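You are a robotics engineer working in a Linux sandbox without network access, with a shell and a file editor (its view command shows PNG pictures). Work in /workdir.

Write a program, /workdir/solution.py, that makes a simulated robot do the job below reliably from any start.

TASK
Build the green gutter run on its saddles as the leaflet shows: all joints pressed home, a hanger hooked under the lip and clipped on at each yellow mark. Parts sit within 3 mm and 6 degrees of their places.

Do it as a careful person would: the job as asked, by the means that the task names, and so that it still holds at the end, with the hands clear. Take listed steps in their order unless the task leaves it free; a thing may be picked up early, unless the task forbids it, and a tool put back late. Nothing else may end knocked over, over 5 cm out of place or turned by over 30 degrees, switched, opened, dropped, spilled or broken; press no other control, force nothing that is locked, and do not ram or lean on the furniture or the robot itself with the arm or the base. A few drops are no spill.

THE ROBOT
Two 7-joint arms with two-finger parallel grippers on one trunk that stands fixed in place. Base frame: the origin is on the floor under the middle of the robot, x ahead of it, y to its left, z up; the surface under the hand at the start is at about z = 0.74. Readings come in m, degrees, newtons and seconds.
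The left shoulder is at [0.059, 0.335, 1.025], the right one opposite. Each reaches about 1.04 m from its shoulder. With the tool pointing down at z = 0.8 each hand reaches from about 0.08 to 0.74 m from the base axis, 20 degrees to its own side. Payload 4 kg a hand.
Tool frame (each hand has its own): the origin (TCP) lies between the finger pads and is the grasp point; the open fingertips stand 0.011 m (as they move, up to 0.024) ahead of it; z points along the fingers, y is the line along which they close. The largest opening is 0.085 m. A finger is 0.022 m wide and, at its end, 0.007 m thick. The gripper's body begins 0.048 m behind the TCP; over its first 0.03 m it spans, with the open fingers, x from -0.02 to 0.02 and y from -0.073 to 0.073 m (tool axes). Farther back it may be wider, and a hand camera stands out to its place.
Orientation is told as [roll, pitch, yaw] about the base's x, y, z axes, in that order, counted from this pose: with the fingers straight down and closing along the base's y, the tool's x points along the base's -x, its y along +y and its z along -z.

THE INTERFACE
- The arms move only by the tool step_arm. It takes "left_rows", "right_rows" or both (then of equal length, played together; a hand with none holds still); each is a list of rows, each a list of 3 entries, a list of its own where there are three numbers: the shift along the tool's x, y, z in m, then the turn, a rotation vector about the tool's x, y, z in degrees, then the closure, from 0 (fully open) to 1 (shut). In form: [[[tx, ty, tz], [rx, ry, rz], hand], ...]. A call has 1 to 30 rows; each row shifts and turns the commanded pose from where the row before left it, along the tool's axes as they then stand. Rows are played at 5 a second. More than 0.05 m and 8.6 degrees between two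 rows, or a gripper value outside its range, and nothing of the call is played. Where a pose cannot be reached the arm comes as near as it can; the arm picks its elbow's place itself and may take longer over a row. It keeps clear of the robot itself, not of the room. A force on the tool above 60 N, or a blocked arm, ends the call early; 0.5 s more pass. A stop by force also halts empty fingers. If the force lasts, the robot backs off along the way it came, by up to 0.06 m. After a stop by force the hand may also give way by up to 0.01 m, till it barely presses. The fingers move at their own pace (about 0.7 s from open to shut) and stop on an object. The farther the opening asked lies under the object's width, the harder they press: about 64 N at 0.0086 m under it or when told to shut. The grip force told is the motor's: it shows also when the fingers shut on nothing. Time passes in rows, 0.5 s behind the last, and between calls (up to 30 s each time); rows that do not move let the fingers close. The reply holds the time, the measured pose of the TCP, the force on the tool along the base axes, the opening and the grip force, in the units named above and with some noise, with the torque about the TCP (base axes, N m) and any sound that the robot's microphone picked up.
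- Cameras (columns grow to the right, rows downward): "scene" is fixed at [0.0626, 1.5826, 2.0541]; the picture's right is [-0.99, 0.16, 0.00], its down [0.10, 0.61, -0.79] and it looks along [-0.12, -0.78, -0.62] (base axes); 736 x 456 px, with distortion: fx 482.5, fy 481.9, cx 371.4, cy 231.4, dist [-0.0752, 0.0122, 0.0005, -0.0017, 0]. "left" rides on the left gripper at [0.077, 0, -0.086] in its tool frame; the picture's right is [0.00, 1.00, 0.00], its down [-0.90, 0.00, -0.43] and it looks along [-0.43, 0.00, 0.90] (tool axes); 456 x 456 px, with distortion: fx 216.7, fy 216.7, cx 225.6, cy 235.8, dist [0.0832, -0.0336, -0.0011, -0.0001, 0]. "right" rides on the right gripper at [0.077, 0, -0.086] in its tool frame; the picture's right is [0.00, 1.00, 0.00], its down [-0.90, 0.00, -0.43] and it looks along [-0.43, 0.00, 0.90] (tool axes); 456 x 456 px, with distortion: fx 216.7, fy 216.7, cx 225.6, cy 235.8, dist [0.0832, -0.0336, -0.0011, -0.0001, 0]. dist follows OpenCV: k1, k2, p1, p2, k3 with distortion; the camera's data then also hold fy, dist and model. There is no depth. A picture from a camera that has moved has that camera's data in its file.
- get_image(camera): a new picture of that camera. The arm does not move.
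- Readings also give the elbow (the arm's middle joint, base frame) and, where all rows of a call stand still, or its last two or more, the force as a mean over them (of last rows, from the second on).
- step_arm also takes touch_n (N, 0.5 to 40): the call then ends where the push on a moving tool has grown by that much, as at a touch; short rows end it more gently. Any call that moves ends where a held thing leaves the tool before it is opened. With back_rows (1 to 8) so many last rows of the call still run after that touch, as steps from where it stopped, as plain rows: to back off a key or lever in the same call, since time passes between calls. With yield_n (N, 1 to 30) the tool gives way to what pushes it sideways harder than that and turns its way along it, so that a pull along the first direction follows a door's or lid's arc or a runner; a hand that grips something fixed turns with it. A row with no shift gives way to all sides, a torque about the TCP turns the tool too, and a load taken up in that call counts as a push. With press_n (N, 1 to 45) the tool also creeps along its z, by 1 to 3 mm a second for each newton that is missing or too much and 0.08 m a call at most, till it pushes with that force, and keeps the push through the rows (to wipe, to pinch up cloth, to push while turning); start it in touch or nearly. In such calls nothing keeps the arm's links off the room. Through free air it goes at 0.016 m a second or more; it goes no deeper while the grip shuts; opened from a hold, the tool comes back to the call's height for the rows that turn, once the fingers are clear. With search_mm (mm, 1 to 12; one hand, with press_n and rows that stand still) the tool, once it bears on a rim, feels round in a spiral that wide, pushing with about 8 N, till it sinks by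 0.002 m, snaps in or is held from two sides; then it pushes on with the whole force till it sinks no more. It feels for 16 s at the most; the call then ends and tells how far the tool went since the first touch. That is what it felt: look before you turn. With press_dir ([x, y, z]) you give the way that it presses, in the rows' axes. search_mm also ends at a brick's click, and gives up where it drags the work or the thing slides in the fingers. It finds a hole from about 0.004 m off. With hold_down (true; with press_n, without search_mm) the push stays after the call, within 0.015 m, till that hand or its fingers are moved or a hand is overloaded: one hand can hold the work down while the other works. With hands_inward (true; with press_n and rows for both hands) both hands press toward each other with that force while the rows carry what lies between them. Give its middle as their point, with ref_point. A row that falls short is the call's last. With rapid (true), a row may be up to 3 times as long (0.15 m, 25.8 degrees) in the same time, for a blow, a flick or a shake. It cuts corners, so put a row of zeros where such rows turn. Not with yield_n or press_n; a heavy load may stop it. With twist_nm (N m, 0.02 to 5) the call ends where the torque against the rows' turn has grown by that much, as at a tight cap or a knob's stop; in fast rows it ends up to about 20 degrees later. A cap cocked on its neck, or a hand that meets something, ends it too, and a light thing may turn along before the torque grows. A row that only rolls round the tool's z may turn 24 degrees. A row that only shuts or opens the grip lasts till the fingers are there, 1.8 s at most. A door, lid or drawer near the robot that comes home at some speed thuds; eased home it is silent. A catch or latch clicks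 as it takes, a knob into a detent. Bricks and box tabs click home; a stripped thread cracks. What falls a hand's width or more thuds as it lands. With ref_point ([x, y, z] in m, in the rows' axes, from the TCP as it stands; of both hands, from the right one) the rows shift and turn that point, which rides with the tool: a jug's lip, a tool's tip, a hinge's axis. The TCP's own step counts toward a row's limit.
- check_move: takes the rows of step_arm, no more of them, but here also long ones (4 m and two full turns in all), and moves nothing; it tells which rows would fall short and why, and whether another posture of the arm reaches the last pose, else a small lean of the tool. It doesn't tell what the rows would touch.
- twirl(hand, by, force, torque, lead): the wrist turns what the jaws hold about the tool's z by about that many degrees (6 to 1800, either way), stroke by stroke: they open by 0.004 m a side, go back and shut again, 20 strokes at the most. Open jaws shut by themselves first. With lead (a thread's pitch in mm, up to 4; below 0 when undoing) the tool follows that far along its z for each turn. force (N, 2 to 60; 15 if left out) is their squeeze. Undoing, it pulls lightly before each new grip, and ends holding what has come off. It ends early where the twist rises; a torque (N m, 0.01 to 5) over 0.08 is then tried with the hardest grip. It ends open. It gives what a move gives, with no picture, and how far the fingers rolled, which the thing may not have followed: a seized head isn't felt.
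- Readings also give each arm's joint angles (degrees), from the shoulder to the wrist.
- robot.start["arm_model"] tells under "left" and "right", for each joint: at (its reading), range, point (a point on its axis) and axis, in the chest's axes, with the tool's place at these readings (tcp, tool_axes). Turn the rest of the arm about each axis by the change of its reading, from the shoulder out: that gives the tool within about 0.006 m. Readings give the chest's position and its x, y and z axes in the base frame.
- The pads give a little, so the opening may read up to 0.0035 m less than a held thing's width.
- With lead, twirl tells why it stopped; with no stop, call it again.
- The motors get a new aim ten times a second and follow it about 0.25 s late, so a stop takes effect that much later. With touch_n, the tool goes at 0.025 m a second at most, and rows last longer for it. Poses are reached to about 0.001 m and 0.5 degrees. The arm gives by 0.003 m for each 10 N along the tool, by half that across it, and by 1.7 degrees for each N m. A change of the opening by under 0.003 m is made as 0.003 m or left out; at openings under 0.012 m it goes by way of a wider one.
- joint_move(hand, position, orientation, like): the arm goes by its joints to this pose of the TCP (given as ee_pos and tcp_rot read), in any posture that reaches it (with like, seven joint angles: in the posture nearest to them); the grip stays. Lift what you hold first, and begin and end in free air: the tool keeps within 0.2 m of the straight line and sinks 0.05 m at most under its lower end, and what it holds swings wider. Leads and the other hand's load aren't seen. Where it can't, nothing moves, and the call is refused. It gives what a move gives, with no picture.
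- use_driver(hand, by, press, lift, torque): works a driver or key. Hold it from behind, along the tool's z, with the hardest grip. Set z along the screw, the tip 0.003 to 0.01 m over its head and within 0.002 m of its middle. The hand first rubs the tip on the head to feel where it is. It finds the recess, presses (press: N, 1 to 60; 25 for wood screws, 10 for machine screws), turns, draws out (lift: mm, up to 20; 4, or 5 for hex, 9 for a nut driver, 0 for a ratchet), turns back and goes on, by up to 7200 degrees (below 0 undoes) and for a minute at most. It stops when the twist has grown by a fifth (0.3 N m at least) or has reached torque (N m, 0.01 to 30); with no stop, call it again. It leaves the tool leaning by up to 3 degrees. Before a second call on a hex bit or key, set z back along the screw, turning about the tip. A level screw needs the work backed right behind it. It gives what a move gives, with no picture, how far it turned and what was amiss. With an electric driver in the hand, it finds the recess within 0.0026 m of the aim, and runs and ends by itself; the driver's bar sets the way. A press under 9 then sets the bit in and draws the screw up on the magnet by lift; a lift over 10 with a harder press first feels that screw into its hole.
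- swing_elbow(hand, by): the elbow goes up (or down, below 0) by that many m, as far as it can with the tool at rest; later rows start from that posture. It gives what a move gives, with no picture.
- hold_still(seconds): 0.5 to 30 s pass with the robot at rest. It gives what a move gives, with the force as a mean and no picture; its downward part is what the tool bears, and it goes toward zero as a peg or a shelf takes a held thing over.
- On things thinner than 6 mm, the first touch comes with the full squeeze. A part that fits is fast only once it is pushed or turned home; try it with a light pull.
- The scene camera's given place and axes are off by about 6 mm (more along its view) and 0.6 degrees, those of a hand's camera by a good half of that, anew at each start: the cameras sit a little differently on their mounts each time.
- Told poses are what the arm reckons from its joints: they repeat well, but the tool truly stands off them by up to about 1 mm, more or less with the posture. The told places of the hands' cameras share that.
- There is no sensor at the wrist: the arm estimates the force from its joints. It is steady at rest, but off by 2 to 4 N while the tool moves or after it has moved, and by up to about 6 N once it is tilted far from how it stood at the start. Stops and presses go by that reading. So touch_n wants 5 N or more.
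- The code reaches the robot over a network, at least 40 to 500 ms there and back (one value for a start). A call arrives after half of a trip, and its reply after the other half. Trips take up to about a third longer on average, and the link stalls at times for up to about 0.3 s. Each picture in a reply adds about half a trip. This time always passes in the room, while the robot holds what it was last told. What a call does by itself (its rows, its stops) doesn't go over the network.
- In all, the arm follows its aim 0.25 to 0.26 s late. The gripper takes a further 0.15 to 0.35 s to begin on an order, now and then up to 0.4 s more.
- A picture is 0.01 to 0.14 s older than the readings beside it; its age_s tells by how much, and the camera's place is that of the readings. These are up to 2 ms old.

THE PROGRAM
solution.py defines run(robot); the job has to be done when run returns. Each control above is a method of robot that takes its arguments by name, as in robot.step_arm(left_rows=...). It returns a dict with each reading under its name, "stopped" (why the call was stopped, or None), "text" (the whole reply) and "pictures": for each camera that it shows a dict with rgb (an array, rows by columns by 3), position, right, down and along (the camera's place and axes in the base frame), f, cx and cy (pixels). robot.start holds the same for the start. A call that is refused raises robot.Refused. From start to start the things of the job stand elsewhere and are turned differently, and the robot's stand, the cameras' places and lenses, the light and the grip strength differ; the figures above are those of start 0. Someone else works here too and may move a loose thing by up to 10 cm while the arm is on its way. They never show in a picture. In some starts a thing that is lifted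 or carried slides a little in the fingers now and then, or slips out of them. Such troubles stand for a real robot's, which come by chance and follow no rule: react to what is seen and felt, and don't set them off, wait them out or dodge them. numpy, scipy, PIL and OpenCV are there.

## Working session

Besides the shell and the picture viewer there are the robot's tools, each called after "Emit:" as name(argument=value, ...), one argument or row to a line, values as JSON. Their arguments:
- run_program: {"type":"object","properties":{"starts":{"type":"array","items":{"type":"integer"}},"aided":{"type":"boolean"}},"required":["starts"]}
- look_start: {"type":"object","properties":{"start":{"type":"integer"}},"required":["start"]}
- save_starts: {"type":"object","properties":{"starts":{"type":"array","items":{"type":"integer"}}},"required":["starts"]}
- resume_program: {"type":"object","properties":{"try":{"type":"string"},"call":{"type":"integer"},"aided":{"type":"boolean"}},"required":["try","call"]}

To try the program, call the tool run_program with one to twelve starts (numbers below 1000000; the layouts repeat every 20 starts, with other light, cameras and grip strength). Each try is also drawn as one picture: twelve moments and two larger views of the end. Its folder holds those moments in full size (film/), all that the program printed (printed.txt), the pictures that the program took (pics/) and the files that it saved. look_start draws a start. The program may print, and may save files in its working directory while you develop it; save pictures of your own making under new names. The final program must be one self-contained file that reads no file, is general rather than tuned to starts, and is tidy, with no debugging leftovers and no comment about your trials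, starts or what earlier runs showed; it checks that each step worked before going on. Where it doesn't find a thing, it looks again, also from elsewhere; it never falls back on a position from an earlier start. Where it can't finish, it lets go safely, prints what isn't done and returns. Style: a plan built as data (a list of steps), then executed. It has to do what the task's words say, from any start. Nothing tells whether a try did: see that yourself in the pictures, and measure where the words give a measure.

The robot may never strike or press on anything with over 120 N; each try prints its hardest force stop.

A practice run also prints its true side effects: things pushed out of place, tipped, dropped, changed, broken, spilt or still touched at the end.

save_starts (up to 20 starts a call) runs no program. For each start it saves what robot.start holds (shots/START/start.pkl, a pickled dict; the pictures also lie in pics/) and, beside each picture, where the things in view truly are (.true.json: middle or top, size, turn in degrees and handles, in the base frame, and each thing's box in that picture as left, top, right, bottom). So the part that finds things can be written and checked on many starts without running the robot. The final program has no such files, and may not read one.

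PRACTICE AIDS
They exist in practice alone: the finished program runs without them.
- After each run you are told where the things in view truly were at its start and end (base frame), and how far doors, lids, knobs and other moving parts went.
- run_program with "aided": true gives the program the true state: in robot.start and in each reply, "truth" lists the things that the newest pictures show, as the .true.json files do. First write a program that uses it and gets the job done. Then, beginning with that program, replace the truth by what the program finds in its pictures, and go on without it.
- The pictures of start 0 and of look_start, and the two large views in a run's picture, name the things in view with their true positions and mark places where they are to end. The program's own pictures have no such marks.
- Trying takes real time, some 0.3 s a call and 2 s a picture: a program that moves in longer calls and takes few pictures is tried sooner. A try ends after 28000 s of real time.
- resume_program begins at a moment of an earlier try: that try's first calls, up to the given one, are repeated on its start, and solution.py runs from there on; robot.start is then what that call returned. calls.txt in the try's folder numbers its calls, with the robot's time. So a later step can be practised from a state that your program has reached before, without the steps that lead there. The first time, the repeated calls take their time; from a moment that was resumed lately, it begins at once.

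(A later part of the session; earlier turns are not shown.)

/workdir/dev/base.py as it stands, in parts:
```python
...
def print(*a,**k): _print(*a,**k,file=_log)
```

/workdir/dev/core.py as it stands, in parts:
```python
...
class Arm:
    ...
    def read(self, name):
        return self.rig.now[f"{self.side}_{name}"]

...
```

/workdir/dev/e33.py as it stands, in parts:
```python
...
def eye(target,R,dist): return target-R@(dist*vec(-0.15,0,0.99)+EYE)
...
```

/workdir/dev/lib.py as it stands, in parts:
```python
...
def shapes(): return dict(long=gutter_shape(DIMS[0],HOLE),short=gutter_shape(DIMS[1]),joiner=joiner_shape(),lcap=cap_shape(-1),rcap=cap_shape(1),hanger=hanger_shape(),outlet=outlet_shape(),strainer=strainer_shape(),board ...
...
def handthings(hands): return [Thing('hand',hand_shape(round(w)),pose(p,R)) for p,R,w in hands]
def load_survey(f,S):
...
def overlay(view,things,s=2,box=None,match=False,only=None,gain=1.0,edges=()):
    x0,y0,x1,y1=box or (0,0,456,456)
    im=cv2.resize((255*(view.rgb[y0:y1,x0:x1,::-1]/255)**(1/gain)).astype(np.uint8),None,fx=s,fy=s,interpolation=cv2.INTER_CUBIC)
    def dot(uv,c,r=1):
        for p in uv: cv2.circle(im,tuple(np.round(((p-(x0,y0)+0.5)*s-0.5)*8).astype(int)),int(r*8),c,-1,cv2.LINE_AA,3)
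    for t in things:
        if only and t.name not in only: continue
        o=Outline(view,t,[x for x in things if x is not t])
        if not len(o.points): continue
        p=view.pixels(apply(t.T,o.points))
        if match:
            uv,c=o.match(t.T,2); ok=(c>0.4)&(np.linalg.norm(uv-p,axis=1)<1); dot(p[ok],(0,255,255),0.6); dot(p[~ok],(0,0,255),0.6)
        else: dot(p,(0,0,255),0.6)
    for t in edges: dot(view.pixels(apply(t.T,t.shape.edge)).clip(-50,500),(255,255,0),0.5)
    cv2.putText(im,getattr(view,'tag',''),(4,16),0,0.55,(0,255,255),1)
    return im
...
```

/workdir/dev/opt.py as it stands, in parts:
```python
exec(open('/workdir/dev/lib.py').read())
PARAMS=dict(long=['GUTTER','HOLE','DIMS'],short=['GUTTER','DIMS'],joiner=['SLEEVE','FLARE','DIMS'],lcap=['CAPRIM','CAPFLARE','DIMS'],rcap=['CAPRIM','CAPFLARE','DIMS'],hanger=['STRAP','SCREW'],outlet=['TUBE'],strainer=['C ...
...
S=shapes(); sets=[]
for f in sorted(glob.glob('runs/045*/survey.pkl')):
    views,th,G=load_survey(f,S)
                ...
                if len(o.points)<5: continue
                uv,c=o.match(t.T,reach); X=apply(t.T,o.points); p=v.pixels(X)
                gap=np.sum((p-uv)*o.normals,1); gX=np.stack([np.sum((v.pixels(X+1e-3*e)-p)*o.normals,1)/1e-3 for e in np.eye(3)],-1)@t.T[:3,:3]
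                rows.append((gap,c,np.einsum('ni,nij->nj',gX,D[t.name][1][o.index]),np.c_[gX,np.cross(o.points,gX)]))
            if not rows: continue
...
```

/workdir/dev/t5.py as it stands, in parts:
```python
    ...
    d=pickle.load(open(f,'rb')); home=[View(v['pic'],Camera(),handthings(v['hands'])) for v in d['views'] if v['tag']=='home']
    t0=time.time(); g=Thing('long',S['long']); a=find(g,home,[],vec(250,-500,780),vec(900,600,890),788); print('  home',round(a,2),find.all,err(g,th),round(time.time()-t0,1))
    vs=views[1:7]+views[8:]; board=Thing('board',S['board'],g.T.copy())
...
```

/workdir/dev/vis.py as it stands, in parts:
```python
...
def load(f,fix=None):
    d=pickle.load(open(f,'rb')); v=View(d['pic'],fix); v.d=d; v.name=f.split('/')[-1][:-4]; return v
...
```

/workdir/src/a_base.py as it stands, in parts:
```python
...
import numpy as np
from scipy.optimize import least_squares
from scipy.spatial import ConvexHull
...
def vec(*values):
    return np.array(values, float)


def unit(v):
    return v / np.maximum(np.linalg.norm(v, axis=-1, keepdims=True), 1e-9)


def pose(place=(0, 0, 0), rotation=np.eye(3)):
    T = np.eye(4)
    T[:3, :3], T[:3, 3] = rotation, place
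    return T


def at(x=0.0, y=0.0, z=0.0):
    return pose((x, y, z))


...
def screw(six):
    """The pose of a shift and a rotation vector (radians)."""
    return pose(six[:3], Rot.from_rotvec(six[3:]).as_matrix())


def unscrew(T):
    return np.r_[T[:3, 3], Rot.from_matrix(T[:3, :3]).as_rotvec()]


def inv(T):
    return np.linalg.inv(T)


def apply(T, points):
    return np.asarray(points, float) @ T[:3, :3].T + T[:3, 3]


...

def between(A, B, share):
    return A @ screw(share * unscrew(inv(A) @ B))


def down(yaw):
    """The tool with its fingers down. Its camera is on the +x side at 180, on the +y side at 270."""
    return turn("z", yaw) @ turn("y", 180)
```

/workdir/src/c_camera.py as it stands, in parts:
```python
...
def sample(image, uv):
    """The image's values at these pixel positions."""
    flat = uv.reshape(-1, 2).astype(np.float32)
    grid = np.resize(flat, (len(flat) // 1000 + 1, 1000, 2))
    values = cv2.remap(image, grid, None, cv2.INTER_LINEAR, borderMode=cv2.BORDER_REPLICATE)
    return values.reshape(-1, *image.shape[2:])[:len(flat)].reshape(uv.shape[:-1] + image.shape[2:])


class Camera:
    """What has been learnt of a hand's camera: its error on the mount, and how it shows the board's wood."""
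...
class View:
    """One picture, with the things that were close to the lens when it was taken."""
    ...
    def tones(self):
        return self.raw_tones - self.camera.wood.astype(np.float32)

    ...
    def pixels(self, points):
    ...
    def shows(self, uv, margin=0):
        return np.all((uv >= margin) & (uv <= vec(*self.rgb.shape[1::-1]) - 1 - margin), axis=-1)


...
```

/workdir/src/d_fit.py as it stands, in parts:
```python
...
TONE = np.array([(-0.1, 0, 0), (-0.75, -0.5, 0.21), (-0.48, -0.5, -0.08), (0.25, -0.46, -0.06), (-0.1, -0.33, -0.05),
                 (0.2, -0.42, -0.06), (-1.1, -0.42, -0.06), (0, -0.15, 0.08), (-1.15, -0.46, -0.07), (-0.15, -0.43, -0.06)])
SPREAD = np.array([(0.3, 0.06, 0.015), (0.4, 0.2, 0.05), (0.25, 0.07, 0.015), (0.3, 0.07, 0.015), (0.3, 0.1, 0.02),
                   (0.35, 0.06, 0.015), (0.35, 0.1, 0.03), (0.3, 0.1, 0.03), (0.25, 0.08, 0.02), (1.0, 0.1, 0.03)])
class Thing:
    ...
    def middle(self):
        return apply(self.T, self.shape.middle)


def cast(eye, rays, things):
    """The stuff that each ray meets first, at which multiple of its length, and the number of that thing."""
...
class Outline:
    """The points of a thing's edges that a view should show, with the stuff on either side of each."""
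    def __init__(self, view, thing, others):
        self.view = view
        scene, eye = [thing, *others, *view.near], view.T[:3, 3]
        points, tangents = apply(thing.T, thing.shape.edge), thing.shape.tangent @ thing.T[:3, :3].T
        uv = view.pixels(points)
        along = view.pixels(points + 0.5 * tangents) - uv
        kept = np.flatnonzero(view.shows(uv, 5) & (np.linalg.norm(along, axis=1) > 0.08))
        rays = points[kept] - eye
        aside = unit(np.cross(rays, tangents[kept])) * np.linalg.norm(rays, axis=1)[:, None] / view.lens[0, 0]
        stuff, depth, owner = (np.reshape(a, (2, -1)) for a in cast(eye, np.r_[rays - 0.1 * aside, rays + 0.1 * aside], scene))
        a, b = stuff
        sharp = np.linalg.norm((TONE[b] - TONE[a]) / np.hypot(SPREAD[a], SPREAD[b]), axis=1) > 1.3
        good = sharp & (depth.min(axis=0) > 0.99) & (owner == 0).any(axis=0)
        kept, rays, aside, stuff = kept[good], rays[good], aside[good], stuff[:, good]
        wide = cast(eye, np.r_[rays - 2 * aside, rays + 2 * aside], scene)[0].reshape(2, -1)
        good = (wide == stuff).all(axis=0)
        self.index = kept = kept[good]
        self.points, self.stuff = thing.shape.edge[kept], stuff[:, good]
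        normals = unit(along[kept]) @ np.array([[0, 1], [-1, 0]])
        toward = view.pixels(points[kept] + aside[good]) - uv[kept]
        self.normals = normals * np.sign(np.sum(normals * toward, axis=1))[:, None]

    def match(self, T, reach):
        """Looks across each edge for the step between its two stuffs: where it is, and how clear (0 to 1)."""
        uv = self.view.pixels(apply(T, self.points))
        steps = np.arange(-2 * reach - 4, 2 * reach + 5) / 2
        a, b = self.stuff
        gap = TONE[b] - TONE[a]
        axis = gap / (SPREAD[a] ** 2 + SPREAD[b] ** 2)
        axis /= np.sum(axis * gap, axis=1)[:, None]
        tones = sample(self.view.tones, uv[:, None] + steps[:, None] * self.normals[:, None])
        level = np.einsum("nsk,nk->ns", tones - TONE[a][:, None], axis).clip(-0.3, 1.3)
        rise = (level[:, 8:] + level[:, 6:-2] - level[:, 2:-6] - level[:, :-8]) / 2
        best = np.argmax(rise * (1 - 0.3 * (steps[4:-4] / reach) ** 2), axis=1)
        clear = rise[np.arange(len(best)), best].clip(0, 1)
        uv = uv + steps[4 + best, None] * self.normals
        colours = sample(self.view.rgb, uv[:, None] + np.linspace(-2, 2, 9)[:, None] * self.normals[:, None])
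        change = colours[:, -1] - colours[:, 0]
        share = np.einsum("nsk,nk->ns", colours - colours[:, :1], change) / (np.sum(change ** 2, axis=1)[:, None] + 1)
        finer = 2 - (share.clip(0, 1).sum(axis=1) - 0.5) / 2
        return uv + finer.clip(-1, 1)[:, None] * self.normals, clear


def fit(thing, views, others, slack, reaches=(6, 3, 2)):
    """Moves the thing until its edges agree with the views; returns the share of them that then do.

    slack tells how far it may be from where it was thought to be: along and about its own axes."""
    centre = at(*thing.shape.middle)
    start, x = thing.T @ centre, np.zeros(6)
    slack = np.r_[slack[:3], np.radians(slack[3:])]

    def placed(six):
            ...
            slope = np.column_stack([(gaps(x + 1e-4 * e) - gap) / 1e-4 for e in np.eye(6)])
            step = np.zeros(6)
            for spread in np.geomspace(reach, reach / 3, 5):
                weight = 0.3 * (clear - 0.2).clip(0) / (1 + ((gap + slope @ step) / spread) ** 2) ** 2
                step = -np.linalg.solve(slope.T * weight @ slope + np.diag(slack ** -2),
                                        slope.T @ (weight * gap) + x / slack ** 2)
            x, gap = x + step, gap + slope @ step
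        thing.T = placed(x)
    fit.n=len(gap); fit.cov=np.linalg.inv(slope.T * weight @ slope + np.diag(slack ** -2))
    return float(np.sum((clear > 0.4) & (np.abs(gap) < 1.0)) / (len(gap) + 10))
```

View /workdir/pics/m.png

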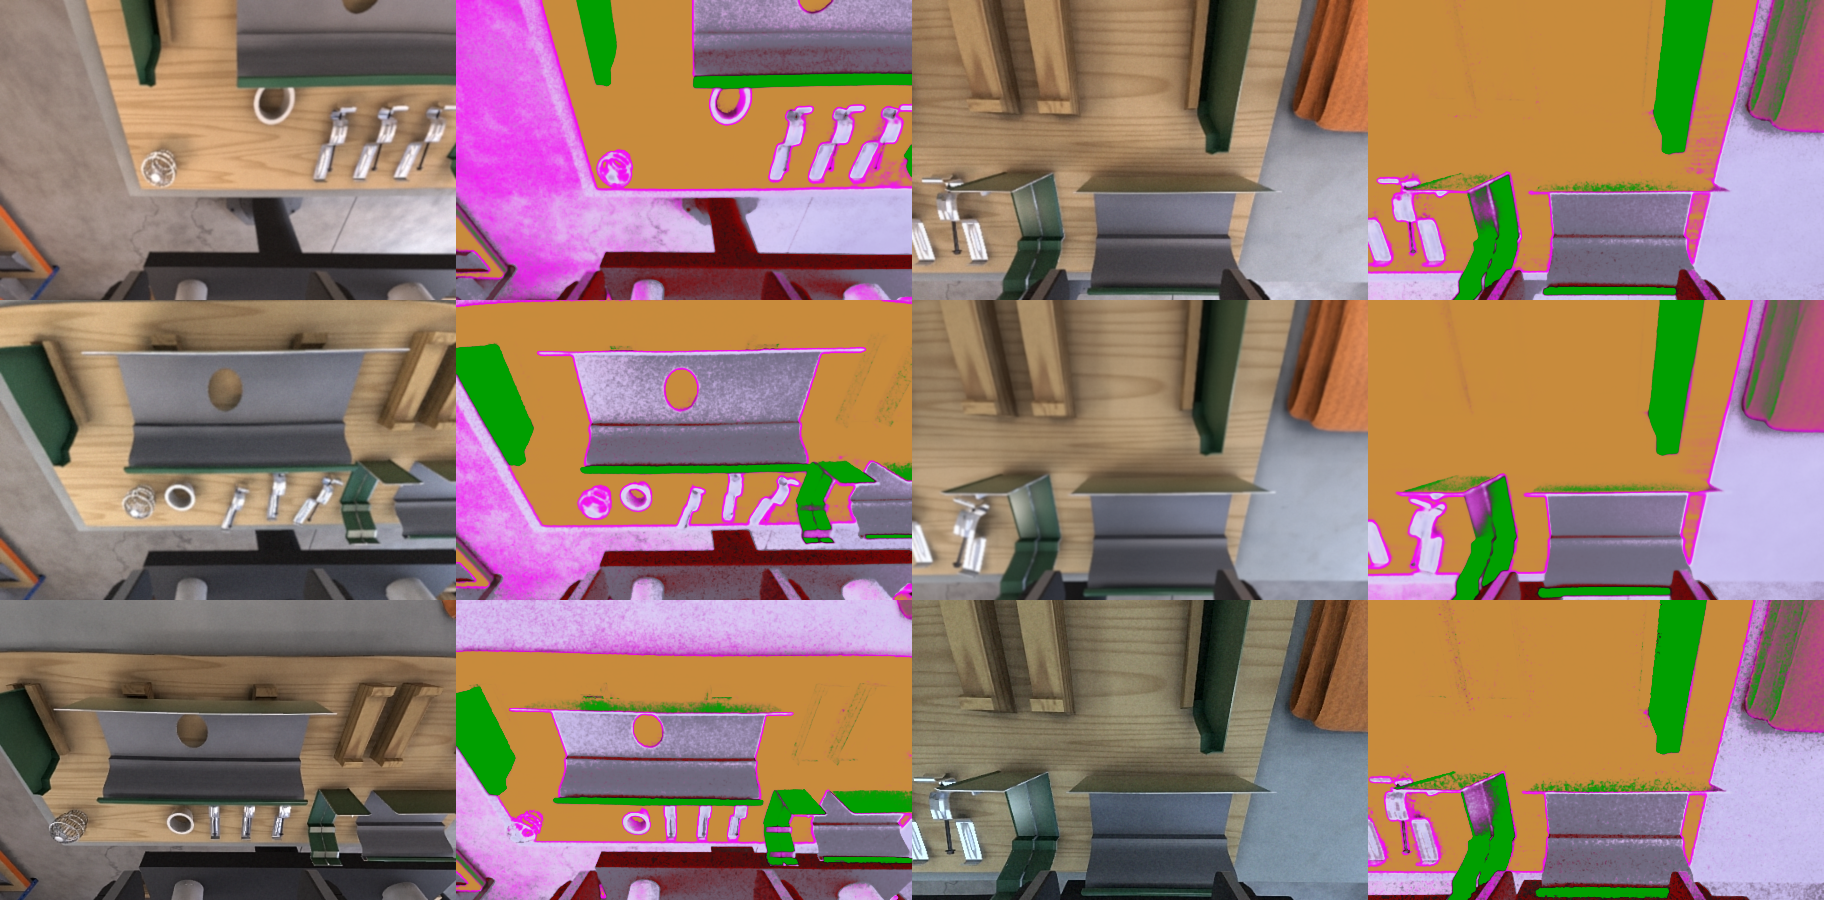

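```bash
cd /workdir; cat > src/e_search.py <<'EOF'

# ---------------------------------------------------------------- searching

KINDS = ((GREEN,), (GREY,), (METAL, WIRE, WHITE), (BLACK, HAND))  # stuffs that look alike
KIND = np.array([next((k for k, kind in enumerate(KINDS) if stuff in kind), -1) for stuff in range(len(TONE))])
CELL = 3.0


def evidence(views, known, low, high, scale):
    """For each cell of a box and each kind of stuff, how much more it looks like that than its surroundings do.

    What the known things hide or account for is left out."""
    cells = np.stack(np.meshgrid(*(np.arange(a, b, CELL) for a, b in zip(low, high)), indexing="ij"), -1)
    total, count = np.zeros((*cells.shape[:3], len(KINDS)), np.float32), np.zeros((*cells.shape[:3], 1), np.float32)
    for view in views:
        eye, (rows, columns) = view.T[:3, 3], view.rgb.shape[:2]
        rays = unit(view.rays(np.stack(np.meshgrid(np.arange(0, columns, 3), np.arange(0, rows, 3)), -1)))
        stuff, depth, _ = (a.reshape(-(-rows // 3), -1) for a in cast(eye, 100 * rays, [*known, *view.near]))
        odds = (1 + np.sum(((view.tones[:, :, None] - TONE) / SPREAD) ** 2, axis=-1) / 5) ** -4 / SPREAD.prod(axis=1)
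        like = np.stack([odds[..., kind].sum(axis=-1) / odds.sum(axis=-1) for kind in KINDS], -1).astype(np.float32)
        told = cv2.dilate((KIND[stuff][..., None] == np.arange(len(KINDS))).astype(np.float32), np.ones((3, 3)))
        like *= 1 - cv2.resize(told, None, fx=3, fy=3)[:rows, :columns]
        uv = view.pixels(cells)
        seen = view.shows(uv) & (np.linalg.norm(cells - eye, axis=-1) < 6 + sample(100 * depth.clip(0, 20), uv / 3))
        total += seen[..., None] * sample(like, uv)
        count += seen[..., None]
    mean = np.moveaxis(total / np.maximum(count, min(len(views), 2)), -1, 0)
    return np.array([field - cv2.GaussianBlur(field, (0, 0), scale / CELL) for field in mean])


def search(shape, views, known, low, high, level=None, count=6):
    """The likeliest poses of a shape in a box: upright on this level, or with no level, turned any way."""
    rng = np.random.default_rng(0)
    field = evidence(views, known, low, high, np.sqrt(len(shape.cloud)) / 3)
    field = np.pad(field, ((0, 0), (1, 1), (1, 1), (1, 1)), constant_values=-0.1)
    picked = rng.permutation(len(shape.cloud))[:400]
    cloud = (shape.cloud[picked] - shape.middle).astype(np.float32)
    normals, kinds = shape.normals[shape.cloud_face[picked]], KIND[shape.stuff[shape.cloud_face[picked]]]

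    def scores(turns, places, n):
        matrices, places = turns.as_matrix().astype(np.float32), ((places - low) / CELL + 1.5).astype(np.float32)
        out = []
        for k in range(0, len(places), 4000):
            cells = (matrices[k:k + 4000] @ (cloud[:n].T / CELL) + places[k:k + 4000, :, None]).astype(int)
            upper = np.where(matrices[k:k + 4000, 2] @ normals[:n].T > 0.2, kinds[:n, 0], kinds[:n, 1])
            out.append(field.take(np.ravel_multi_index((upper, *cells.swapaxes(0, 1)), field.shape, mode="clip")).mean(axis=1))
        return np.concatenate(out)

    upright = level is not None
    n = 150000 if upright else 600000
    odds = field[np.bincount(kinds[:, 1]).argmax()].clip(0).ravel().astype(float) ** 2 + 1e-12
    spots = np.column_stack(np.unravel_index(rng.choice(len(odds), n, p=odds / odds.sum()), field.shape[1:]))
    turns = Rot.from_euler("z", rng.uniform(0, 7, (n, 1))) if upright else Rot.from_quat(rng.normal(size=(n, 4)))
    places = low + (spots - 1) * CELL - turns.apply(cloud[rng.integers(len(cloud), size=n)])
    if upright:
        places[:, 2] = level + shape.middle[2] - shape.cloud[:, 2].min()
    best = np.argsort(-scores(turns, places, 80))[:300]
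    turns, places = turns[best], places[best]
    for size in (10, 7, 5, 4, 3, 2, 1.5, 1):
        tries = rng.normal(size=(300, 16, 6)) * size * ((1, 1, 0, 0, 0, 0.015) if upright else (1, 1, 1, 0.03, 0.03, 0.03))
        tries[:, 0] = 0
        parent, tries = np.repeat(np.arange(300), 16), tries.reshape(-1, 6)
        turns, places = Rot.from_rotvec(tries[:, 3:]) * turns[parent], places[parent] + tries[:, :3]
        score = scores(turns, places, 400).reshape(300, 16)
        best = score.argmax(axis=1) + 16 * np.arange(300)
        turns, places, score = turns[best], places[best], score.max(axis=1)
    found = []
    for k in np.argsort(-score):
        T = pose(places[k], turns[k].as_matrix()) @ at(*-shape.middle)
        if len(found) < count and all(shape.gap(T, other) > 12 for other in found):
            found.append(T)
    return found


def find(thing, views, known, low, high, level=None):
    """Puts the thing where it agrees best with the views; returns how well it does."""
    slack = vec(8, 8, 8, 12, 12, 12) if level is None else vec(6, 6, 2, 2, 2, 8)
    tried = []
    for thing.T in search(thing.shape, views, known, low, high, level):
        tried.append((fit(thing, views, known, slack, (9, 5, 3, 2)), thing.T))
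    find.all=[round(a,2) for a,_ in tried]
    agree, thing.T = max(tried, key=lambda entry: entry[0])
    return agree

EOF
python3 - <<'EOF'
p='/workdir/src/d_fit.py'; s=open(p).read()
a=s.index("    fit.n=len(gap)")
s=s[:a]+'''    fit.n=len(gap); fit.cov=np.linalg.inv(slope.T * weight @ slope + np.diag(slack ** -2))
    across, agree = unit(slope[:, :3]), (clear > 0.4) & (np.abs(gap) < 1.2)
    return float(eigh(across.T * agree @ across + 0.5 * np.eye(3), across.T @ across + 2 * np.eye(3), eigvals_only=True)[:2].mean())

'''
open(p,'w').write(s)
p='/workdir/src/a_base.py'; s=open(p).read()
s=s.replace("from scipy.optimize","from scipy.linalg import eigh\nfrom scipy.optimize")
open(p,'w').write(s)
p='/workdir/dev/t5.py'; s=open(p).read()
s=s.replace("    t0=time.time(); g=","    st=pickle.load(open('shots/%d/start.pkl'%(int(f.split('start')[1].split('/')[0])%20),'rb')); home+=[View(st['pictures'][c],Camera()) for c in ('left','right')]\n    t0=time.time(); g=")
s=s.replace("vs[::2]","[vs[i] for i in (0,2,3,5,6,8,9,11)]")
open(p,'w').write(s)
EOF
(python3 dev/t5.py 0 3 > /tmp/a.txt 2>&1 & OMP_NUM_THREADS=1 python3 dev/t5.py 3 6 > /tmp/b.txt 2>&1; wait); cat /tmp/a.txt /tmp/b.txt
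```

```text
runs/045_start2/survey.pkl
  home 0.49 [0.48, 0.0, 0.49, 0.03, 0.01, 0.0] [ 3.7  1.7 -2.7 -0.3 -4.  -0.7] 6.6
  long 0.83 [-0.   0.  -0.5  0.5 -0.1  0. ] board 0.68 [-0.1  0.2 -0.5  0.1 -0.2  0.1]
   short 0.9 [0.9, 0.89, 0.9, 0.89, 0.14, 0.2] [ 0.6  0.2 -0.4 -0.2  1.1  0. ] 9.3
   joiner 0.51 [0.51, 0.2, 0.22, 0.11, 0.51, 0.2] [-0.1  0.1 -0.6  0.2 -0.1 -0.2] 6.9
   lcap 0.26 [0.18, 0.16, 0.1, 0.18, 0.12, 0.26] [  35.4    8.7    0.8    1.6   -9.  -179.5] 6.6
   rcap 0.19 [0.14, 0.13, 0.13, 0.19, 0.09, 0.14] [107.2 -39.3  -0.4   0.3   1.  137.8] 6.0
   outlet 0.92 [0.92] [-0.5  0.7 -0.2 -0.1  0.4 71.2] 5.8
   strainer 0.6 [0.6, 0.09, 0.05, 0.01, 0.12, 0.09] [-0.2  0.8  0.6 -0.4 -0.  45.9] 9.0
   hanger 0.76 [0.76, 0.69, 0.75, 0.7, 0.75, 0.16] [-0.4  0.5 -0.2 -0.2  0.1 -0.1] 7.1
   hanger 0.75 [0.7, 0.75, 0.7, 0.16, 0.15, 0.15] [-0.3  0.5 -0.4 -0.2 -0.1 -0.1] 7.8
   hanger 0.7 [0.7, 0.69, 0.16, 0.14, 0.15, 0.15] [ 0.3  0.5 -0.4 -0.3  0.  -0.2] 8.6
runs/045_start21/survey.pkl
  home 0.43 [0.41, 0.43, 0.32, 0.01, 0.06, 0.01] [ 2.5 -0.8 -3.6  0.5 -3.4 -0.3] 4.1
  long 0.84 [-0.4 -0.2 -1.   0.3  0.  -0. ] board 0.7 [ 0.6 -0.1 -1.1  0.1 -0.   0. ]
   short 0.84 [0.84, 0.84, 0.84, 0.84, 0.25, 0.1] [ 1.3 -0.5 -0.3  0.1  0.8 -0. ] 9.8
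   joiner 0.53 [0.52, 0.25, 0.24, 0.53, 0.09, 0.25] [ 0.9 -0.2 -0.7 -0.1 -0.5 -0.1] 5.8
   lcap 0.23 [0.17, 0.17, 0.16, 0.23, 0.17, 0.17] [  35.3    8.9    0.9    0.7   -9.3 -179.2] 5.7
   rcap 0.13 [0.09, 0.1, 0.13, 0.07, 0.12, 0.12] [  30.2  -10.9    0.2    0.5    1.2 -180. ] 5.4
   outlet 0.89 [0.89, 0.22] [  0.3  -0.1  -0.5  -0.6  -0.5 -84. ] 7.5
   strainer 0.71 [0.71, 0.14] [  0.1   0.4   0.4   0.4  -0.1 128.9] 5.7
   hanger 0.79 [0.79, 0.62, 0.67, 0.79, 0.68, 0.62] [ 0.3 -0.4 -0.8 -0.1 -0.   0. ] 7.7
   hanger 0.67 [0.62, 0.67, 0.62, 0.62, 0.61, 0.23] [ 0.4  0.5 -0.2 -0.6  0.1 -0.1] 6.2
   hanger 0.62 [0.62, 0.62, 0.62, 0.14, 0.23, 0.14] [ 0.5  0.2 -0.1 -0.  -0.5 -0. ] 10.2
runs/045_start23/survey.pkl
  home 0.44 [0.44, 0.44, 0.39, 0.33, 0.04, 0.01] [ 4.4  1.8 -3.2 -0.7 -4.6 -0.5] 5.3
  long 0.85 [ 0.  -0.5 -0.3  0.2 -0.1  0. ] board 0.71 [-0.3  0.2 -1.3  0.  -0.4  0.1]
   short 0.92 [0.89, 0.92, 0.9, 0.89, 0.21, 0.24] [ 0.6 -0.2 -0.9  0.2  0.8 -0.1] 10.1
   joiner 0.62 [0.62, 0.15, 0.1, 0.62, 0.24, 0.24] [ 0.4 -0.3 -0.4  0.4 -0.8 -0.6] 5.9
   lcap 0.79 [0.13, 0.25, 0.14, 0.13, 0.16, 0.79] [-0.4 -1.3 -0.9 -1.5 -0.6 -0.1] 6.1
   rcap 0.17 [0.09, 0.09, 0.11, 0.17, 0.1, 0.07] [ 31.  -10.3  -0.   -0.3  -2.2 179.8] 5.7
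   outlet 0.95 [0.95] [  -0.2   -0.4   -0.4    0.2    0.2 -100.3] 4.9
   strainer 0.08 [0.03, 0.06, 0.08, 0.06, 0.03, 0.06] [-101.4 -847.9    0.6    0.1    0.1   -5.6] 5.8
   hanger 0.82 [0.78, 0.78, 0.82, 0.17, 0.16, 0.14] [ 0.1 -0.3 -0.1  0.1  0.1 -0. ] 5.4
   hanger 0.78 [0.78, 0.77, 0.17, 0.16, 0.14, 0.14] [ 0.3  0.  -0.1 -0.  -0.1 -0. ] 5.5
   hanger 0.78 [0.78, 0.17, 0.06, 0.78, 0.14, 0.14] [-0.2 -0.3  0.1  0.  -0.1  0.1] 6.2
runs/045_start25/survey.pkl
  home 0.47 [0.46, 0.29, 0.0, 0.02, 0.47, 0.02] [-0.1 -2.7  4.  -0.3 -3.  -0.1] 6.3
  long 0.71 [-0.3  0.   0.3  0.   0.2  0. ] board 0.73 [ 0.3 -0.5 -0.8  0.1  0.2 -0.1]
   short 0.75 [0.75, 0.75, 0.64, 0.23, 0.01, 0.25] [-0.1 -1.  -0.5  0.1  0.6 -0. ] 7.2
   joiner 0.61 [0.61, 0.09, 0.25, 0.27, 0.2, 0.08] [-0.  -1.   0.2 -0.  -0.1 -0.1] 6.8
   lcap 0.2 [0.16, 0.1, 0.2, 0.1, 0.2, 0.06] [ 103.3   33.4   -0.7   -0.     0.7 -141. ] 6.1
   rcap 0.27 [0.05, 0.05, 0.04, 0.21, 0.27, 0.2] [ -5.5 741.2   0.4  -6.4   0.2   0.1] 6.6
   outlet 0.92 [0.92, 0.35] [  0.1  -0.1  -0.4  -0.1   0.1 175.5] 5.4
   strainer 0.58 [0.58, 0.08, 0.2, 0.15, 0.1, 0.07] [ -0.2   0.2   0.4  -0.2  -0.2 -11.8] 6.5
   hanger 0.8 [0.79, 0.72, 0.8, 0.14, 0.16, 0.16] [-0.  -1.  -0.7  0.2  0.   0.1] 8.6
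   hanger 0.79 [0.72, 0.79, 0.71, 0.15, 0.15, 0.16] [ 0.4 -0.7 -0.9 -0.3 -0.1  0.5] 7.9
   hanger 0.72 [0.72, 0.72, 0.17, 0.15, 0.14, 0.16] [-0.5 -1.  -0.4 -0.2  0.   0.1] 8.2
runs/045_start7/survey.pkl
  home 0.38 [0.34, 0.38, 0.34, 0.34, 0.02, 0.02] [ 1.1 -5.2 -2.2 -0.2 -2.6 -0.1] 6.2
  long 0.76 [ 0.5 -0.3  0.2  0.   0.1 -0. ] board 0.73 [ 0.6 -0.6 -0.9  0.1  0.   0. ]
   short 0.89 [0.88, 0.89, 0.88, 0.89, 0.89, 0.88] [ 0.6 -1.1 -0.6 -0.1  0.7  0.2] 7.2
   joiner 0.58 [0.58, 0.23, 0.26, 0.57, 0.1, 0.57] [ 0.3 -1.5 -0.2  0.3 -0.6 -0.4] 5.0
   lcap 0.22 [0.15, 0.14, 0.22, 0.07, 0.17, 0.11] [  14.4 -744.3   -0.2    0.9   -0.8    0.8] 5.4
   rcap 0.35 [0.35, 0.3, 0.17, 0.12, 0.1, 0.07] [ -1.1 731.1  -0.7  -1.   -0.9  -0.9] 4.6
   outlet 0.92 [0.92, 0.33] [   0.2   -0.5   -0.8    0.    -0.5 -178.4] 4.4
   strainer 0.56 [0.56, 0.11, 0.04, 0.01, 0.04, 0.03] [  0.2  -0.6   0.5   0.2  -0.1 -21.6] 5.1
   hanger 0.87 [0.76, 0.87, 0.83, 0.13, 0.09, 0.16] [ 0.4 -0.9 -0.5 -0.1  0.1  0. ] 5.2
   hanger 0.83 [0.76, 0.83, 0.13, 0.3, 0.21, 0.17] [ 0.  -1.3 -0.8  0.2 -0.   0.2] 5.8
   hanger 0.75 [0.75, 0.12, 0.12, 0.21, 0.16, 0.17] [-0.  -1.1 -0.4 -0.3  0.1  0.1] 6.0
runs/045_start9/survey.pkl
  home 0.6 [0.6, 0.54, 0.6, 0.02, 0.04, 0.03] [ 3.2 -0.2 -3.7  0.1 -5.6 -0.6] 5.7
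  long 0.83 [-0.1 -0.4 -0.1  0.3 -0.1  0. ] board 0.69 [ 0.3 -0.5 -0.2  0.1 -0.2  0. ]
   short 0.94 [0.94, 0.9, 0.13, 0.87, 0.9, 0.23] [ 1.  -0.5  0.2  0.1  0.8 -0.2] 6.1
   joiner 0.54 [0.54, 0.22, 0.28, 0.53, 0.16, 0.54] [ 1.  -0.8  0.4  0.3 -0.4 -0.5] 4.9
   lcap 0.27 [0.22, 0.12, 0.21, 0.27, 0.25, 0.17] [  5.3   6.9  -1.2  -0.5   3.  175. ] 5.1
   rcap 0.2 [0.08, 0.18, 0.2, 0.1, 0.13, 0.13] [108.1 -40.6  -0.6   0.3   0.7 137.8] 4.8
   outlet 0.84 [0.84] [  0.3  -0.2   0.6  -0.5   0.2 -85.6] 4.9
   strainer 0.29 [0.1, 0.01, 0.03, 0.03, 0.13, 0.29] [ 122.5 -480.4    1.    -0.5    0.   178.7] 5.3
   hanger 0.82 [0.73, 0.81, 0.79, 0.82, 0.8, 0.73] [ 0.6 -0.2 -0.1 -0.4  0.2 -0.1] 6.9
   hanger 0.79 [0.73, 0.79, 0.74, 0.11, 0.13, 0.17] [ 0.7 -0.3 -0.2 -0.4  0.1 -0.2] 5.6
   hanger 0.73 [0.73, 0.11, 0.13, 0.17, 0.17, 0.1] [ 0.9 -0.4  0.2 -0.3  0.2 -0.2] 7.0
```

```bash
cd /workdir; python3 - <<'EOF'
p='src/a_base.py'; s=open(p).read()
a=s.index("def between"); b=s.index("def down")
s=s[:a]+s[b:]
s+='''
def stance(T):
    """A tool pose as place, lean and yaw: straight lines in these keep the wrist away from its stop."""
    lean = unit(np.cross((0, 0, -1), T[:3, 2])) * np.arccos(np.clip(-T[2, 2], -1, 1))
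    side = Rot.from_rotvec(-lean).apply(T[:3, 1])
    return np.r_[T[:3, 3], np.degrees(lean[:2]), np.degrees(np.arctan2(-side[0], side[1])) % 360]


def from_stance(s):
    return screw(np.r_[s[:3], np.radians(s[3:5]), 0]) @ down(s[5])

'''
open(p,'w').write(s)

p='src/d_fit.py'; s=open(p).read()
s=s.replace("self.points, self.stuff = thing.shape.edge[kept], stuff[:, good]","self.points, self.stuff = points[kept], stuff[:, good]")
s=s.replace('''    def match(self, T, reach):
        """Looks across each edge for the step between its two stuffs: where it is, and how clear (0 to 1)."""
        uv = self.view.pixels(apply(T, self.points))''','''    def match(self, move, reach):
        """Looks across each edge for the step between its two stuffs: where it is, and how clear (0 to 1)."""
        uv = self.view.pixels(apply(move, self.points))''')
a=s.index("def fit(")
s=s[:a]+'''def fit(things, views, others, slack, frame=None, reaches=(6, 3, 2)):
    """Moves things, as one, until their edges agree with the views; returns the share of edges that then do.

    slack tells how far they may be from where they were thought to be: along and about the frame's axes."""
    frame = pose(things[0].middle) if frame is None else frame
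    slack, x = np.r_[slack[:3], np.radians(slack[3:])], np.zeros(6)
    scene = [*things, *(other for other in others if other not in things)]
    for reach in reaches:
        outlines = [Outline(view, thing, [other for other in scene if other is not thing])
                    for view in views for thing in things]
        outlines, undo = [o for o in outlines if len(o.points)], inv(frame @ screw(x))
        if not outlines:
            return 0.0
        for _ in range(2):
            found = [o.match(frame @ screw(x) @ undo, reach) for o in outlines]
            clear = np.concatenate([c for _, c in found])

            def gaps(six):
                move = frame @ screw(six) @ undo
                return np.concatenate([np.sum((o.view.pixels(apply(move, o.points)) - uv) * o.normals, axis=1)
                                       for o, (uv, _) in zip(outlines, found)])

            gap = gaps(x)
            slope = np.column_stack([(gaps(x + 1e-4 * e) - gap) / 1e-4 for e in np.eye(6)])
            step = np.zeros(6)
            for spread in np.geomspace(reach, reach / 3, 5):
                weight = 0.3 * (clear - 0.2).clip(0) / (1 + ((gap + slope @ step) / spread) ** 2) ** 2
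                step = -np.linalg.solve(slope.T * weight @ slope + np.diag(slack ** -2),
                                        slope.T @ (weight * gap) + x / slack ** 2)
            x, gap = x + step, gap + slope @ step
        for thing in things:
            thing.T = frame @ screw(x) @ undo @ thing.T
    fit.n=len(gap); fit.cov=np.linalg.inv(slope.T * weight @ slope + np.diag(slack ** -2))
    across, agree = unit(slope[:, :3]), (clear > 0.4) & (np.abs(gap) < 1.2)
    shares = eigh(across.T * agree @ across + 0.5 * np.eye(3), across.T @ across + 2 * np.eye(3), eigvals_only=True)
    return float(shares[:2].mean())


def yellow_marks(gutter, views, others):
    """Where along a gutter the marks on the inside of its back wall are."""
    ys = np.arange(gutter.shape.cloud[:, 1].min() + 5, gutter.shape.cloud[:, 1].max() - 5, 0.5)
    wall = apply(gutter.T, [[(GUTTER[2][0], y, z) for z in (20, 30, 40, 50)] for y in ys])
    total, count = np.zeros((2, len(ys)))
    for view in views:
        eye, uv = view.T[:3, 3], view.pixels(wall)
        stuff, depth, _ = cast(eye, wall.reshape(-1, 3) - eye, [gutter, *others, *view.near])
        weight = view.shows(uv, 3) & ((stuff == GREY) & (depth > 0.99)).reshape(uv.shape[:2])
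        weight = weight * ((unit(wall - eye) @ gutter.T[:3, 0]) > 0.15)
        total += np.sum(weight * sample(view.tones, uv)[..., 1], axis=1)
        count += weight.sum(axis=1)
    warm = total / count.clip(1)
    warm = np.where(count > 1, warm - np.median(warm[count > 1] if count.max() > 1 else 0), 0)
    runs, number = label(warm > 0.12)
    return [float(np.average(ys[runs == k], weights=warm[runs == k] - 0.12)) for k in range(1, number + 1)
            if 5 < np.sum(runs == k) < 24 and warm[runs == k].max() > 0.22]

'''
open(p,'w').write(s)
p='src/a_base.py'; s=open(p).read()
s=s.replace("from scipy.optimize","from scipy.ndimage import label\nfrom scipy.optimize")
open(p,'w').write(s)
p='dev/lib.py'; s=open(p).read()
s=s.replace("p=view.pixels(apply(t.T,o.points))","p=view.pixels(o.points)").replace("o.match(t.T,2)","o.match(np.eye(4),2)")
open(p,'w').write(s)
p='dev/opt.py'; s=open(p).read()
s=s.replace("uv,c=o.match(t.T,reach); X=apply(t.T,o.points)","uv,c=o.match(np.eye(4),reach); X=o.points").replace("np.cross(o.points,gX)","np.cross(apply(inv(t.T),o.points),gX)")
open(p,'w').write(s)
EOF
cat > src/e_search.py <<'EOF'

# ---------------------------------------------------------------- searching

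KINDS = ((GREEN,), (GREY,), (METAL, WIRE, WHITE), (BLACK, HAND))  # stuffs that look alike
KIND = np.array([next((k for k, kind in enumerate(KINDS) if stuff in kind), -1) for stuff in range(len(TONE))])


class Search:
    """A box of cells, each with how much the views agree that it holds each kind of stuff.

    What the known things hide or account for is left out."""

    def __init__(self, views, known, low, high, cell=3.5):
        self.views, self.known, self.low, self.cell = views, list(known), low, cell
        cells = np.stack(np.meshgrid(*(np.arange(a, b, cell) for a, b in zip(low, high)), indexing="ij"), -1)
        total, count = np.zeros((*cells.shape[:3], len(KINDS)), np.float32), np.zeros(cells.shape[:3], np.float32)
        for view in views:
            eye, (rows, columns) = view.T[:3, 3], view.rgb.shape[:2]
            rays = unit(view.rays(np.stack(np.meshgrid(np.arange(1, columns, 3), np.arange(1, rows, 3)), -1)))
            stuff, depth, _ = (a.reshape((rows + 1) // 3, -1) for a in cast(eye, 100 * rays, [*known, *view.near]))
            odds = (1 + np.sum(((view.tones[:, :, None] - TONE) / SPREAD) ** 2, axis=-1) / 5) ** -4 / SPREAD.prod(axis=1)
            like = np.stack([odds[..., kind].sum(axis=-1) / odds.sum(axis=-1) for kind in KINDS], -1)
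            told = cv2.dilate(np.float32(KIND[stuff][..., None] == np.arange(len(KINDS))), np.ones((3, 3)))
            like = np.float32(like * (1 - cv2.resize(told, (columns, rows))))
            uv = view.pixels(cells)
            seen = view.shows(uv) & (np.linalg.norm(cells - eye, axis=-1) < 6 + sample(100 * depth.clip(0, 20), uv / 3))
            total[seen] += sample(like, uv[seen])
            count += seen
        mean = np.moveaxis(total, -1, 0) / np.maximum(count, min(len(views), 2))
        field = [level - 0.8 * cv2.GaussianBlur(level, (0, 0), 15 / cell) for level in np.ascontiguousarray(mean ** 1.5)]
        self.field = np.pad(field, ((0, 0), (1, 1), (1, 1), (1, 1)), constant_values=-0.1)

    def guesses(self, shape, level, count=6):
        """The likeliest poses of a shape: upright on this level, or with no level, turned any way."""
        rng, field, upright = np.random.default_rng(0), self.field, level is not None
        picked = rng.permutation(len(shape.cloud))[:400]
        cloud = np.float32(shape.cloud[picked] - shape.middle)
        normals, kinds = shape.normals[shape.cloud_face[picked]], KIND[shape.stuff[shape.cloud_face[picked]]]

        def scores(turns, places, n):
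            matrices, places = np.float32(turns.as_matrix()), np.float32((places - self.low) / self.cell + 1.5)
            out = []
            for part in np.array_split(np.arange(len(places)), len(places) // 2000 + 1):
                cells = (matrices[part] @ (cloud[:n].T / self.cell) + places[part, :, None]).astype(int)
                upper = np.where(matrices[part, 2] @ normals[:n].T > 0.2, kinds[:n, 0], kinds[:n, 1])
                index = np.ravel_multi_index((upper, *cells.swapaxes(0, 1)), field.shape, mode="clip")
                out.append(field.take(index).mean(axis=1))
            return np.concatenate(out)

        n = 150000 if upright else 600000
        odds = field[np.bincount(kinds[:, 1]).argmax()].clip(0).ravel().astype(float) ** 2 + 1e-12
        spots = np.column_stack(np.unravel_index(rng.choice(len(odds), n, p=odds / odds.sum()), field.shape[1:]))
        turns = Rot.from_euler("z", rng.uniform(0, 7, (n, 1))) if upright else Rot.from_quat(rng.normal(size=(n, 4)))
        places = self.low + (spots - 1) * self.cell - turns.apply(cloud[rng.integers(len(cloud), size=n)])
        if upright:
            places[:, 2] = level + shape.middle[2] - shape.cloud[:, 2].min()
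        best = np.argsort(-scores(turns, places, 80))[:300]
        turns, places, parent = turns[best], places[best], np.repeat(np.arange(300), 16)
        for size in (10, 7, 5, 4, 3, 2, 1.5, 1):
            tries = rng.normal(size=(len(parent), 6)) * size * ((1, 1, 0, 0, 0, 0.015) if upright else (1, 1, 1, 0.03, 0.03, 0.03))
            tries[::16] = 0
            turns, places = Rot.from_rotvec(tries[:, 3:]) * turns[parent], places[parent] + tries[:, :3]
            score = scores(turns, places, 400).reshape(300, 16)
            best = score.argmax(axis=1) + 16 * np.arange(300)
            turns, places, score = turns[best], places[best], score.max(axis=1)
        found = []
        for k in np.argsort(-score):
            T = pose(places[k], turns[k].as_matrix()) @ at(*-shape.middle)
            if len(found) < count and all(shape.gap(T, other) > 15 for other in found):
                found.append(T)
        return found

    def find(self, thing, level=None):
        """Puts the thing where it agrees best with the views; returns how well it does."""
        slack = vec(8, 8, 8, 12, 12, 12) if level is None else vec(6, 6, 1.5, 0.7, 0.7, 8)
        tried = []
        for thing.T in self.guesses(thing.shape, level):
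            tried.append((fit([thing], self.views, self.known, slack, reaches=(9, 5, 3, 2)), thing.T))
        self.all=[round(a,2) for a,_ in tried]
        agree, thing.T = max(tried, key=lambda entry: entry[0])
        return agree

    def strike_out(self, thing):
        """Takes a thing that has been found out of the search."""
        self.known.append(thing)
        cells = np.unique(((apply(thing.T, thing.shape.cloud) - self.low) / self.cell + 1.5).astype(int), axis=0)
        for step in np.ndindex(5, 5, 5):
            x, y, z = (cells + step - 2).clip(0, np.array(self.field.shape[1:]) - 1).T
            self.field[:, x, y, z] = self.field[:, x, y, z].clip(None, 0)

EOF
cat > dev/t5.py <<'EOF'
exec(open('/workdir/dev/lib.py').read())
S=shapes()
def err(t,th):
    u=min((u for u in th if u.name==t.name),key=lambda u:np.linalg.norm(u.middle-t.middle)); e=unscrew(inv(u.T@at(*u.shape.middle))@t.T@at(*u.shape.middle)); e[3:]=np.degrees(e[3:]); return e.round(1)
for f in sorted(glob.glob('runs/045*/survey.pkl'))[int(sys.argv[1]):int(sys.argv[2])]:
    views,th,G=load_survey(f,S); print(f)
    d=pickle.load(open(f,'rb')); home=[View(v['pic'],Camera(),handthings(v['hands'])) for v in d['views'] if v['tag']=='home']
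    st=pickle.load(open('shots/%d/start.pkl'%(int(f.split('start')[1].split('/')[0])%20),'rb')); home+=[View(st['pictures'][c],Camera()) for c in ('left','right')]
    t0=time.time(); g=Thing('long',S['long']); s=Search(home,[],vec(250,-500,780),vec(900,600,890),5); a=s.find(g,788); print('  home',round(a,2),s.all,err(g,th),round(time.time()-t0,1))
    vs=views[1:7]+views[8:]; board=Thing('board',S['board'],g.T.copy())
    a=fit([g,board],vs,[],vec(5,5,5,1,1,2)); a=fit([g],vs,[board],vec(3,3,1,.3,1,1)); b=fit([board],vs,[g],vec(4,4,1,0.3,0.3,2)); print('  long',round(a,2),err(g,th),'board',round(b,2),err(board,th))
    known=[board,g]; t0=time.time()
    for n,T in (('lcap',at(0,275,-32)),('rcap',at(0,-472,-32))):
        t=Thing(n,S[n],board.T@T); a=fit([t],vs,known,vec(4,2,1,3,1,2)); known.append(t); print('  ',n,round(a,2),err(t,th),unscrew(inv(board.T)@t.T))
    s=Search(vs,known,apply(g.T,(-280,-580,-40)),apply(g.T,(140,380,65))); print('   field',round(time.time()-t0,1))
    for n in ('short','joiner','outlet','hanger','hanger','hanger','strainer'):
        t0=time.time(); t=Thing(n,S[n]); a=s.find(t,751.5); s.strike_out(t)
        print('  ',n,round(a,2),s.all,err(t,th)[:3],round(time.time()-t0,1),flush=True)
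    print('   marks',[np.round(yellow_marks(t,vs,[u for u in s.known if u is not t]),1) for t in (g,s.known[4])])
EOF
export OMP_NUM_THREADS=1 OPENBLAS_NUM_THREADS=1; (python3 dev/t5.py 0 3 > /tmp/a.txt 2>&1 & python3 dev/t5.py 3 6 > /tmp/b.txt 2>&1; wait); cat /tmp/a.txt /tmp/b.txt | grep -v -e "hanger 0.[678]" -e "outlet 0.[89]"
```

```text
runs/045_start2/survey.pkl
  home 0.34 [0.32, 0.34, 0.03, 0.02, 0.02, 0.0] [ 2.2  2.2 -0.4  0.1 -0.2 -0.8] 2.6
  long 0.83 [-0.1  0.1 -0.4  0.4 -0.   0.1] board 0.68 [-0.1  0.3 -0.4  0.1 -0.2  0.1]
   lcap 0.82 [ 0.  -0.1 -0.6 -1.  -0.1 -0. ] [  2.85 273.75 -32.19  -0.02   0.    -0.  ]
   rcap 0.83 [ 0.2 -0.1 -1.3 -1.  -0.5 -0.1] [   2.   -473.25  -31.41   -0.02   -0.     -0.  ]
   field 4.3
   short 0.76 [0.21, 0.21, 0.01, 0.76, 0.05, 0.01] [ 0.6  0.1 -0.3] 2.6
   joiner 0.54 [0.54, 0.2, 0.2, 0.19, 0.53, 0.2] [ 0.2  0.1 -0.3] 2.4
   strainer 0.58 [0.58, 0.14, 0.16, 0.19, 0.15, 0.12] [-0.4  0.9  0.3] 2.1
   marks [array([-75.6, 115.2]), array([], dtype=float64)]
runs/045_start21/survey.pkl
  home 0.54 [0.54, 0.34, 0.35, 0.25, 0.05, 0.29] [ 0.8 -1.3 -3.5  0.3 -0.9 -0.8] 2.6
  long 0.85 [-0.4 -0.2 -0.9  0.2  0.1 -0. ] board 0.7 [ 0.6 -0.  -1.1  0.  -0.1  0. ]
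   lcap 0.86 [ 0.5  0.7 -1.5 -1.  -0.1  0. ] [  2.32 273.86 -31.88  -0.02  -0.    -0.  ]
   rcap 0.78 [ 0.7 -1.3 -2.1 -3.1 -0.1 -0. ] [   1.91 -475.61  -31.33   -0.05   -0.     -0.  ]
   field 4.0
   short 0.2 [0.2, 0.01, 0.2, 0.05, 0.01, 0.05] [10.4 -0.  -0.3] 2.7
   joiner 0.54 [0.54, 0.2, 0.18, 0.54, 0.19, 0.19] [ 1.  -0.1 -0.7] 2.7
   strainer 0.7 [0.7] [0.1 0.4 0.2] 1.1
   marks [array([-74.7, 115.3]), array([], dtype=float64)]
runs/045_start23/survey.pkl
  home 0.39 [0.39, 0.39, 0.08, 0.01, 0.39, 0.04] [ 2.6  1.5 -5.2 -0.4 -1.5 -0.7] 2.8
  long 0.86 [-0.  -0.4 -0.3  0.1 -0.   0.1] board 0.71 [-0.4  0.3 -1.3  0.  -0.4  0.1]
   lcap 0.81 [-0.4 -1.4 -1.2 -1.7 -0.5 -0. ] [  2.85 271.91 -31.81  -0.03  -0.    -0.  ]
   rcap 0.81 [ 0.2  0.1 -2.2 -0.9 -0.3 -0.2] [   2.1  -472.98  -31.98   -0.02    0.     -0.01]
   field 4.3
   short 0.73 [0.24, 0.24, 0.72, 0.23, 0.01, 0.73] [ 0.3 -0.  -1.3] 2.7
   joiner 0.6 [0.6, 0.22, 0.22, 0.23, 0.02, 0.02] [ 0.5  0.  -0.3] 2.9
   strainer 0.41 [0.14, 0.41, 0.16, 0.16, 0.15, 0.14] [-0.8 -0.8  0. ] 2.5
   marks [array([-74.8, 115.1]), array([], dtype=float64)]
runs/045_start25/survey.pkl
  home 0.47 [0.23, 0.45, 0.47, 0.22, 0.02, 0.01] [-1.8 -3.3  1.3 -0.3 -0.4  0. ] 2.7
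  long 0.74 [-0.3  0.   0.2  0.   0.2 -0. ] board 0.73 [ 0.3 -0.6 -0.8  0.1  0.1 -0.1]
   lcap 0.77 [ 0.3  0.3 -0.7 -1.7 -0.3 -0.1] [  1.92 273.62 -31.68  -0.03  -0.01  -0.  ]
   rcap 0.8 [-0.7 -1.  -2.1 -0.6 -0.2  0.1] [   1.51 -472.83  -31.2    -0.01   -0.01    0.  ]
   field 4.0
   short 0.6 [0.21, 0.01, 0.01, 0.6, 0.04, 0.05] [-0.1 -1.  -0.6] 2.6
   joiner 0.59 [0.59, 0.23, 0.23, 0.23, 0.23, 0.21] [-0.1 -1.   0.1] 2.5
   strainer 0.68 [0.68, 0.14, 0.2, 0.15, 0.13, 0.3] [-0.2  0.4  0.3] 2.1
   marks [array([-74.5, 115.3]), array([], dtype=float64)]
runs/045_start7/survey.pkl
  home 0.33 [0.3, 0.32, 0.03, 0.33, 0.02, 0.26] [ 0.6  0.9 -3.2 -0.1 -0.9  0. ] 2.6
  long 0.76 [ 0.5 -0.3  0.1  0.   0.1 -0. ] board 0.72 [ 0.5 -0.6 -1.   0.1 -0.   0. ]
   lcap 0.85 [ 0.1 -1.2 -0.6 -1.7 -0.5 -0.1] [  2.14 273.09 -31.32  -0.03  -0.01  -0.  ]
   rcap 0.8 [ 0.  -0.7 -2.3 -0.9 -0.3  0.2] [   1.53 -472.75  -31.75   -0.02   -0.      0.  ]
   field 4.0
   short 0.74 [0.24, 0.25, 0.01, 0.01, 0.74, 0.74] [ 0.5 -1.1 -0.6] 2.8
   joiner 0.66 [0.65, 0.19, 0.21, 0.21, 0.66, 0.66] [ 0.2 -1.3 -0.2] 2.7
   strainer 0.6 [0.6, 0.11, 0.12, 0.08, 0.13, 0.13] [ 0.2 -0.1  0. ] 2.3
   marks [array([-74.3, 115.5]), array([], dtype=float64)]
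runs/045_start9/survey.pkl
  home 0.3 [0.27, 0.24, 0.03, 0.26, 0.02, 0.3] [ 1.6 -2.9 -2.   0.3 -0.7 -0.9] 2.7
  long 0.83 [-0.1 -0.4 -0.   0.3 -0.   0.1] board 0.69 [ 0.4 -0.4 -0.1  0.1 -0.2  0. ]
   lcap 0.87 [ 0.8  0.5 -0.2 -0.7 -0.1  0.1] [  2.65 274.33 -32.25  -0.01   0.     0.  ]
   rcap 0.81 [ 0.3 -0.6 -1.6 -0.9 -0.4  0. ] [   2.07 -472.87  -31.79   -0.02   -0.     -0.  ]
   field 4.0
   short 0.71 [0.21, 0.01, 0.21, 0.71, 0.01, 0.02] [ 0.7 -0.4 -0.1] 2.7
   joiner 0.62 [0.62, 0.22, 0.62, 0.21, 0.25, 0.62] [ 1.  -0.7  0.4] 2.7
   strainer 0.21 [0.13, 0.14, 0.14, 0.01, 0.16, 0.21] [-192.3 -886.6    0.4] 2.5
   marks [array([-75.6, 115.3]), array([], dtype=float64)]
```

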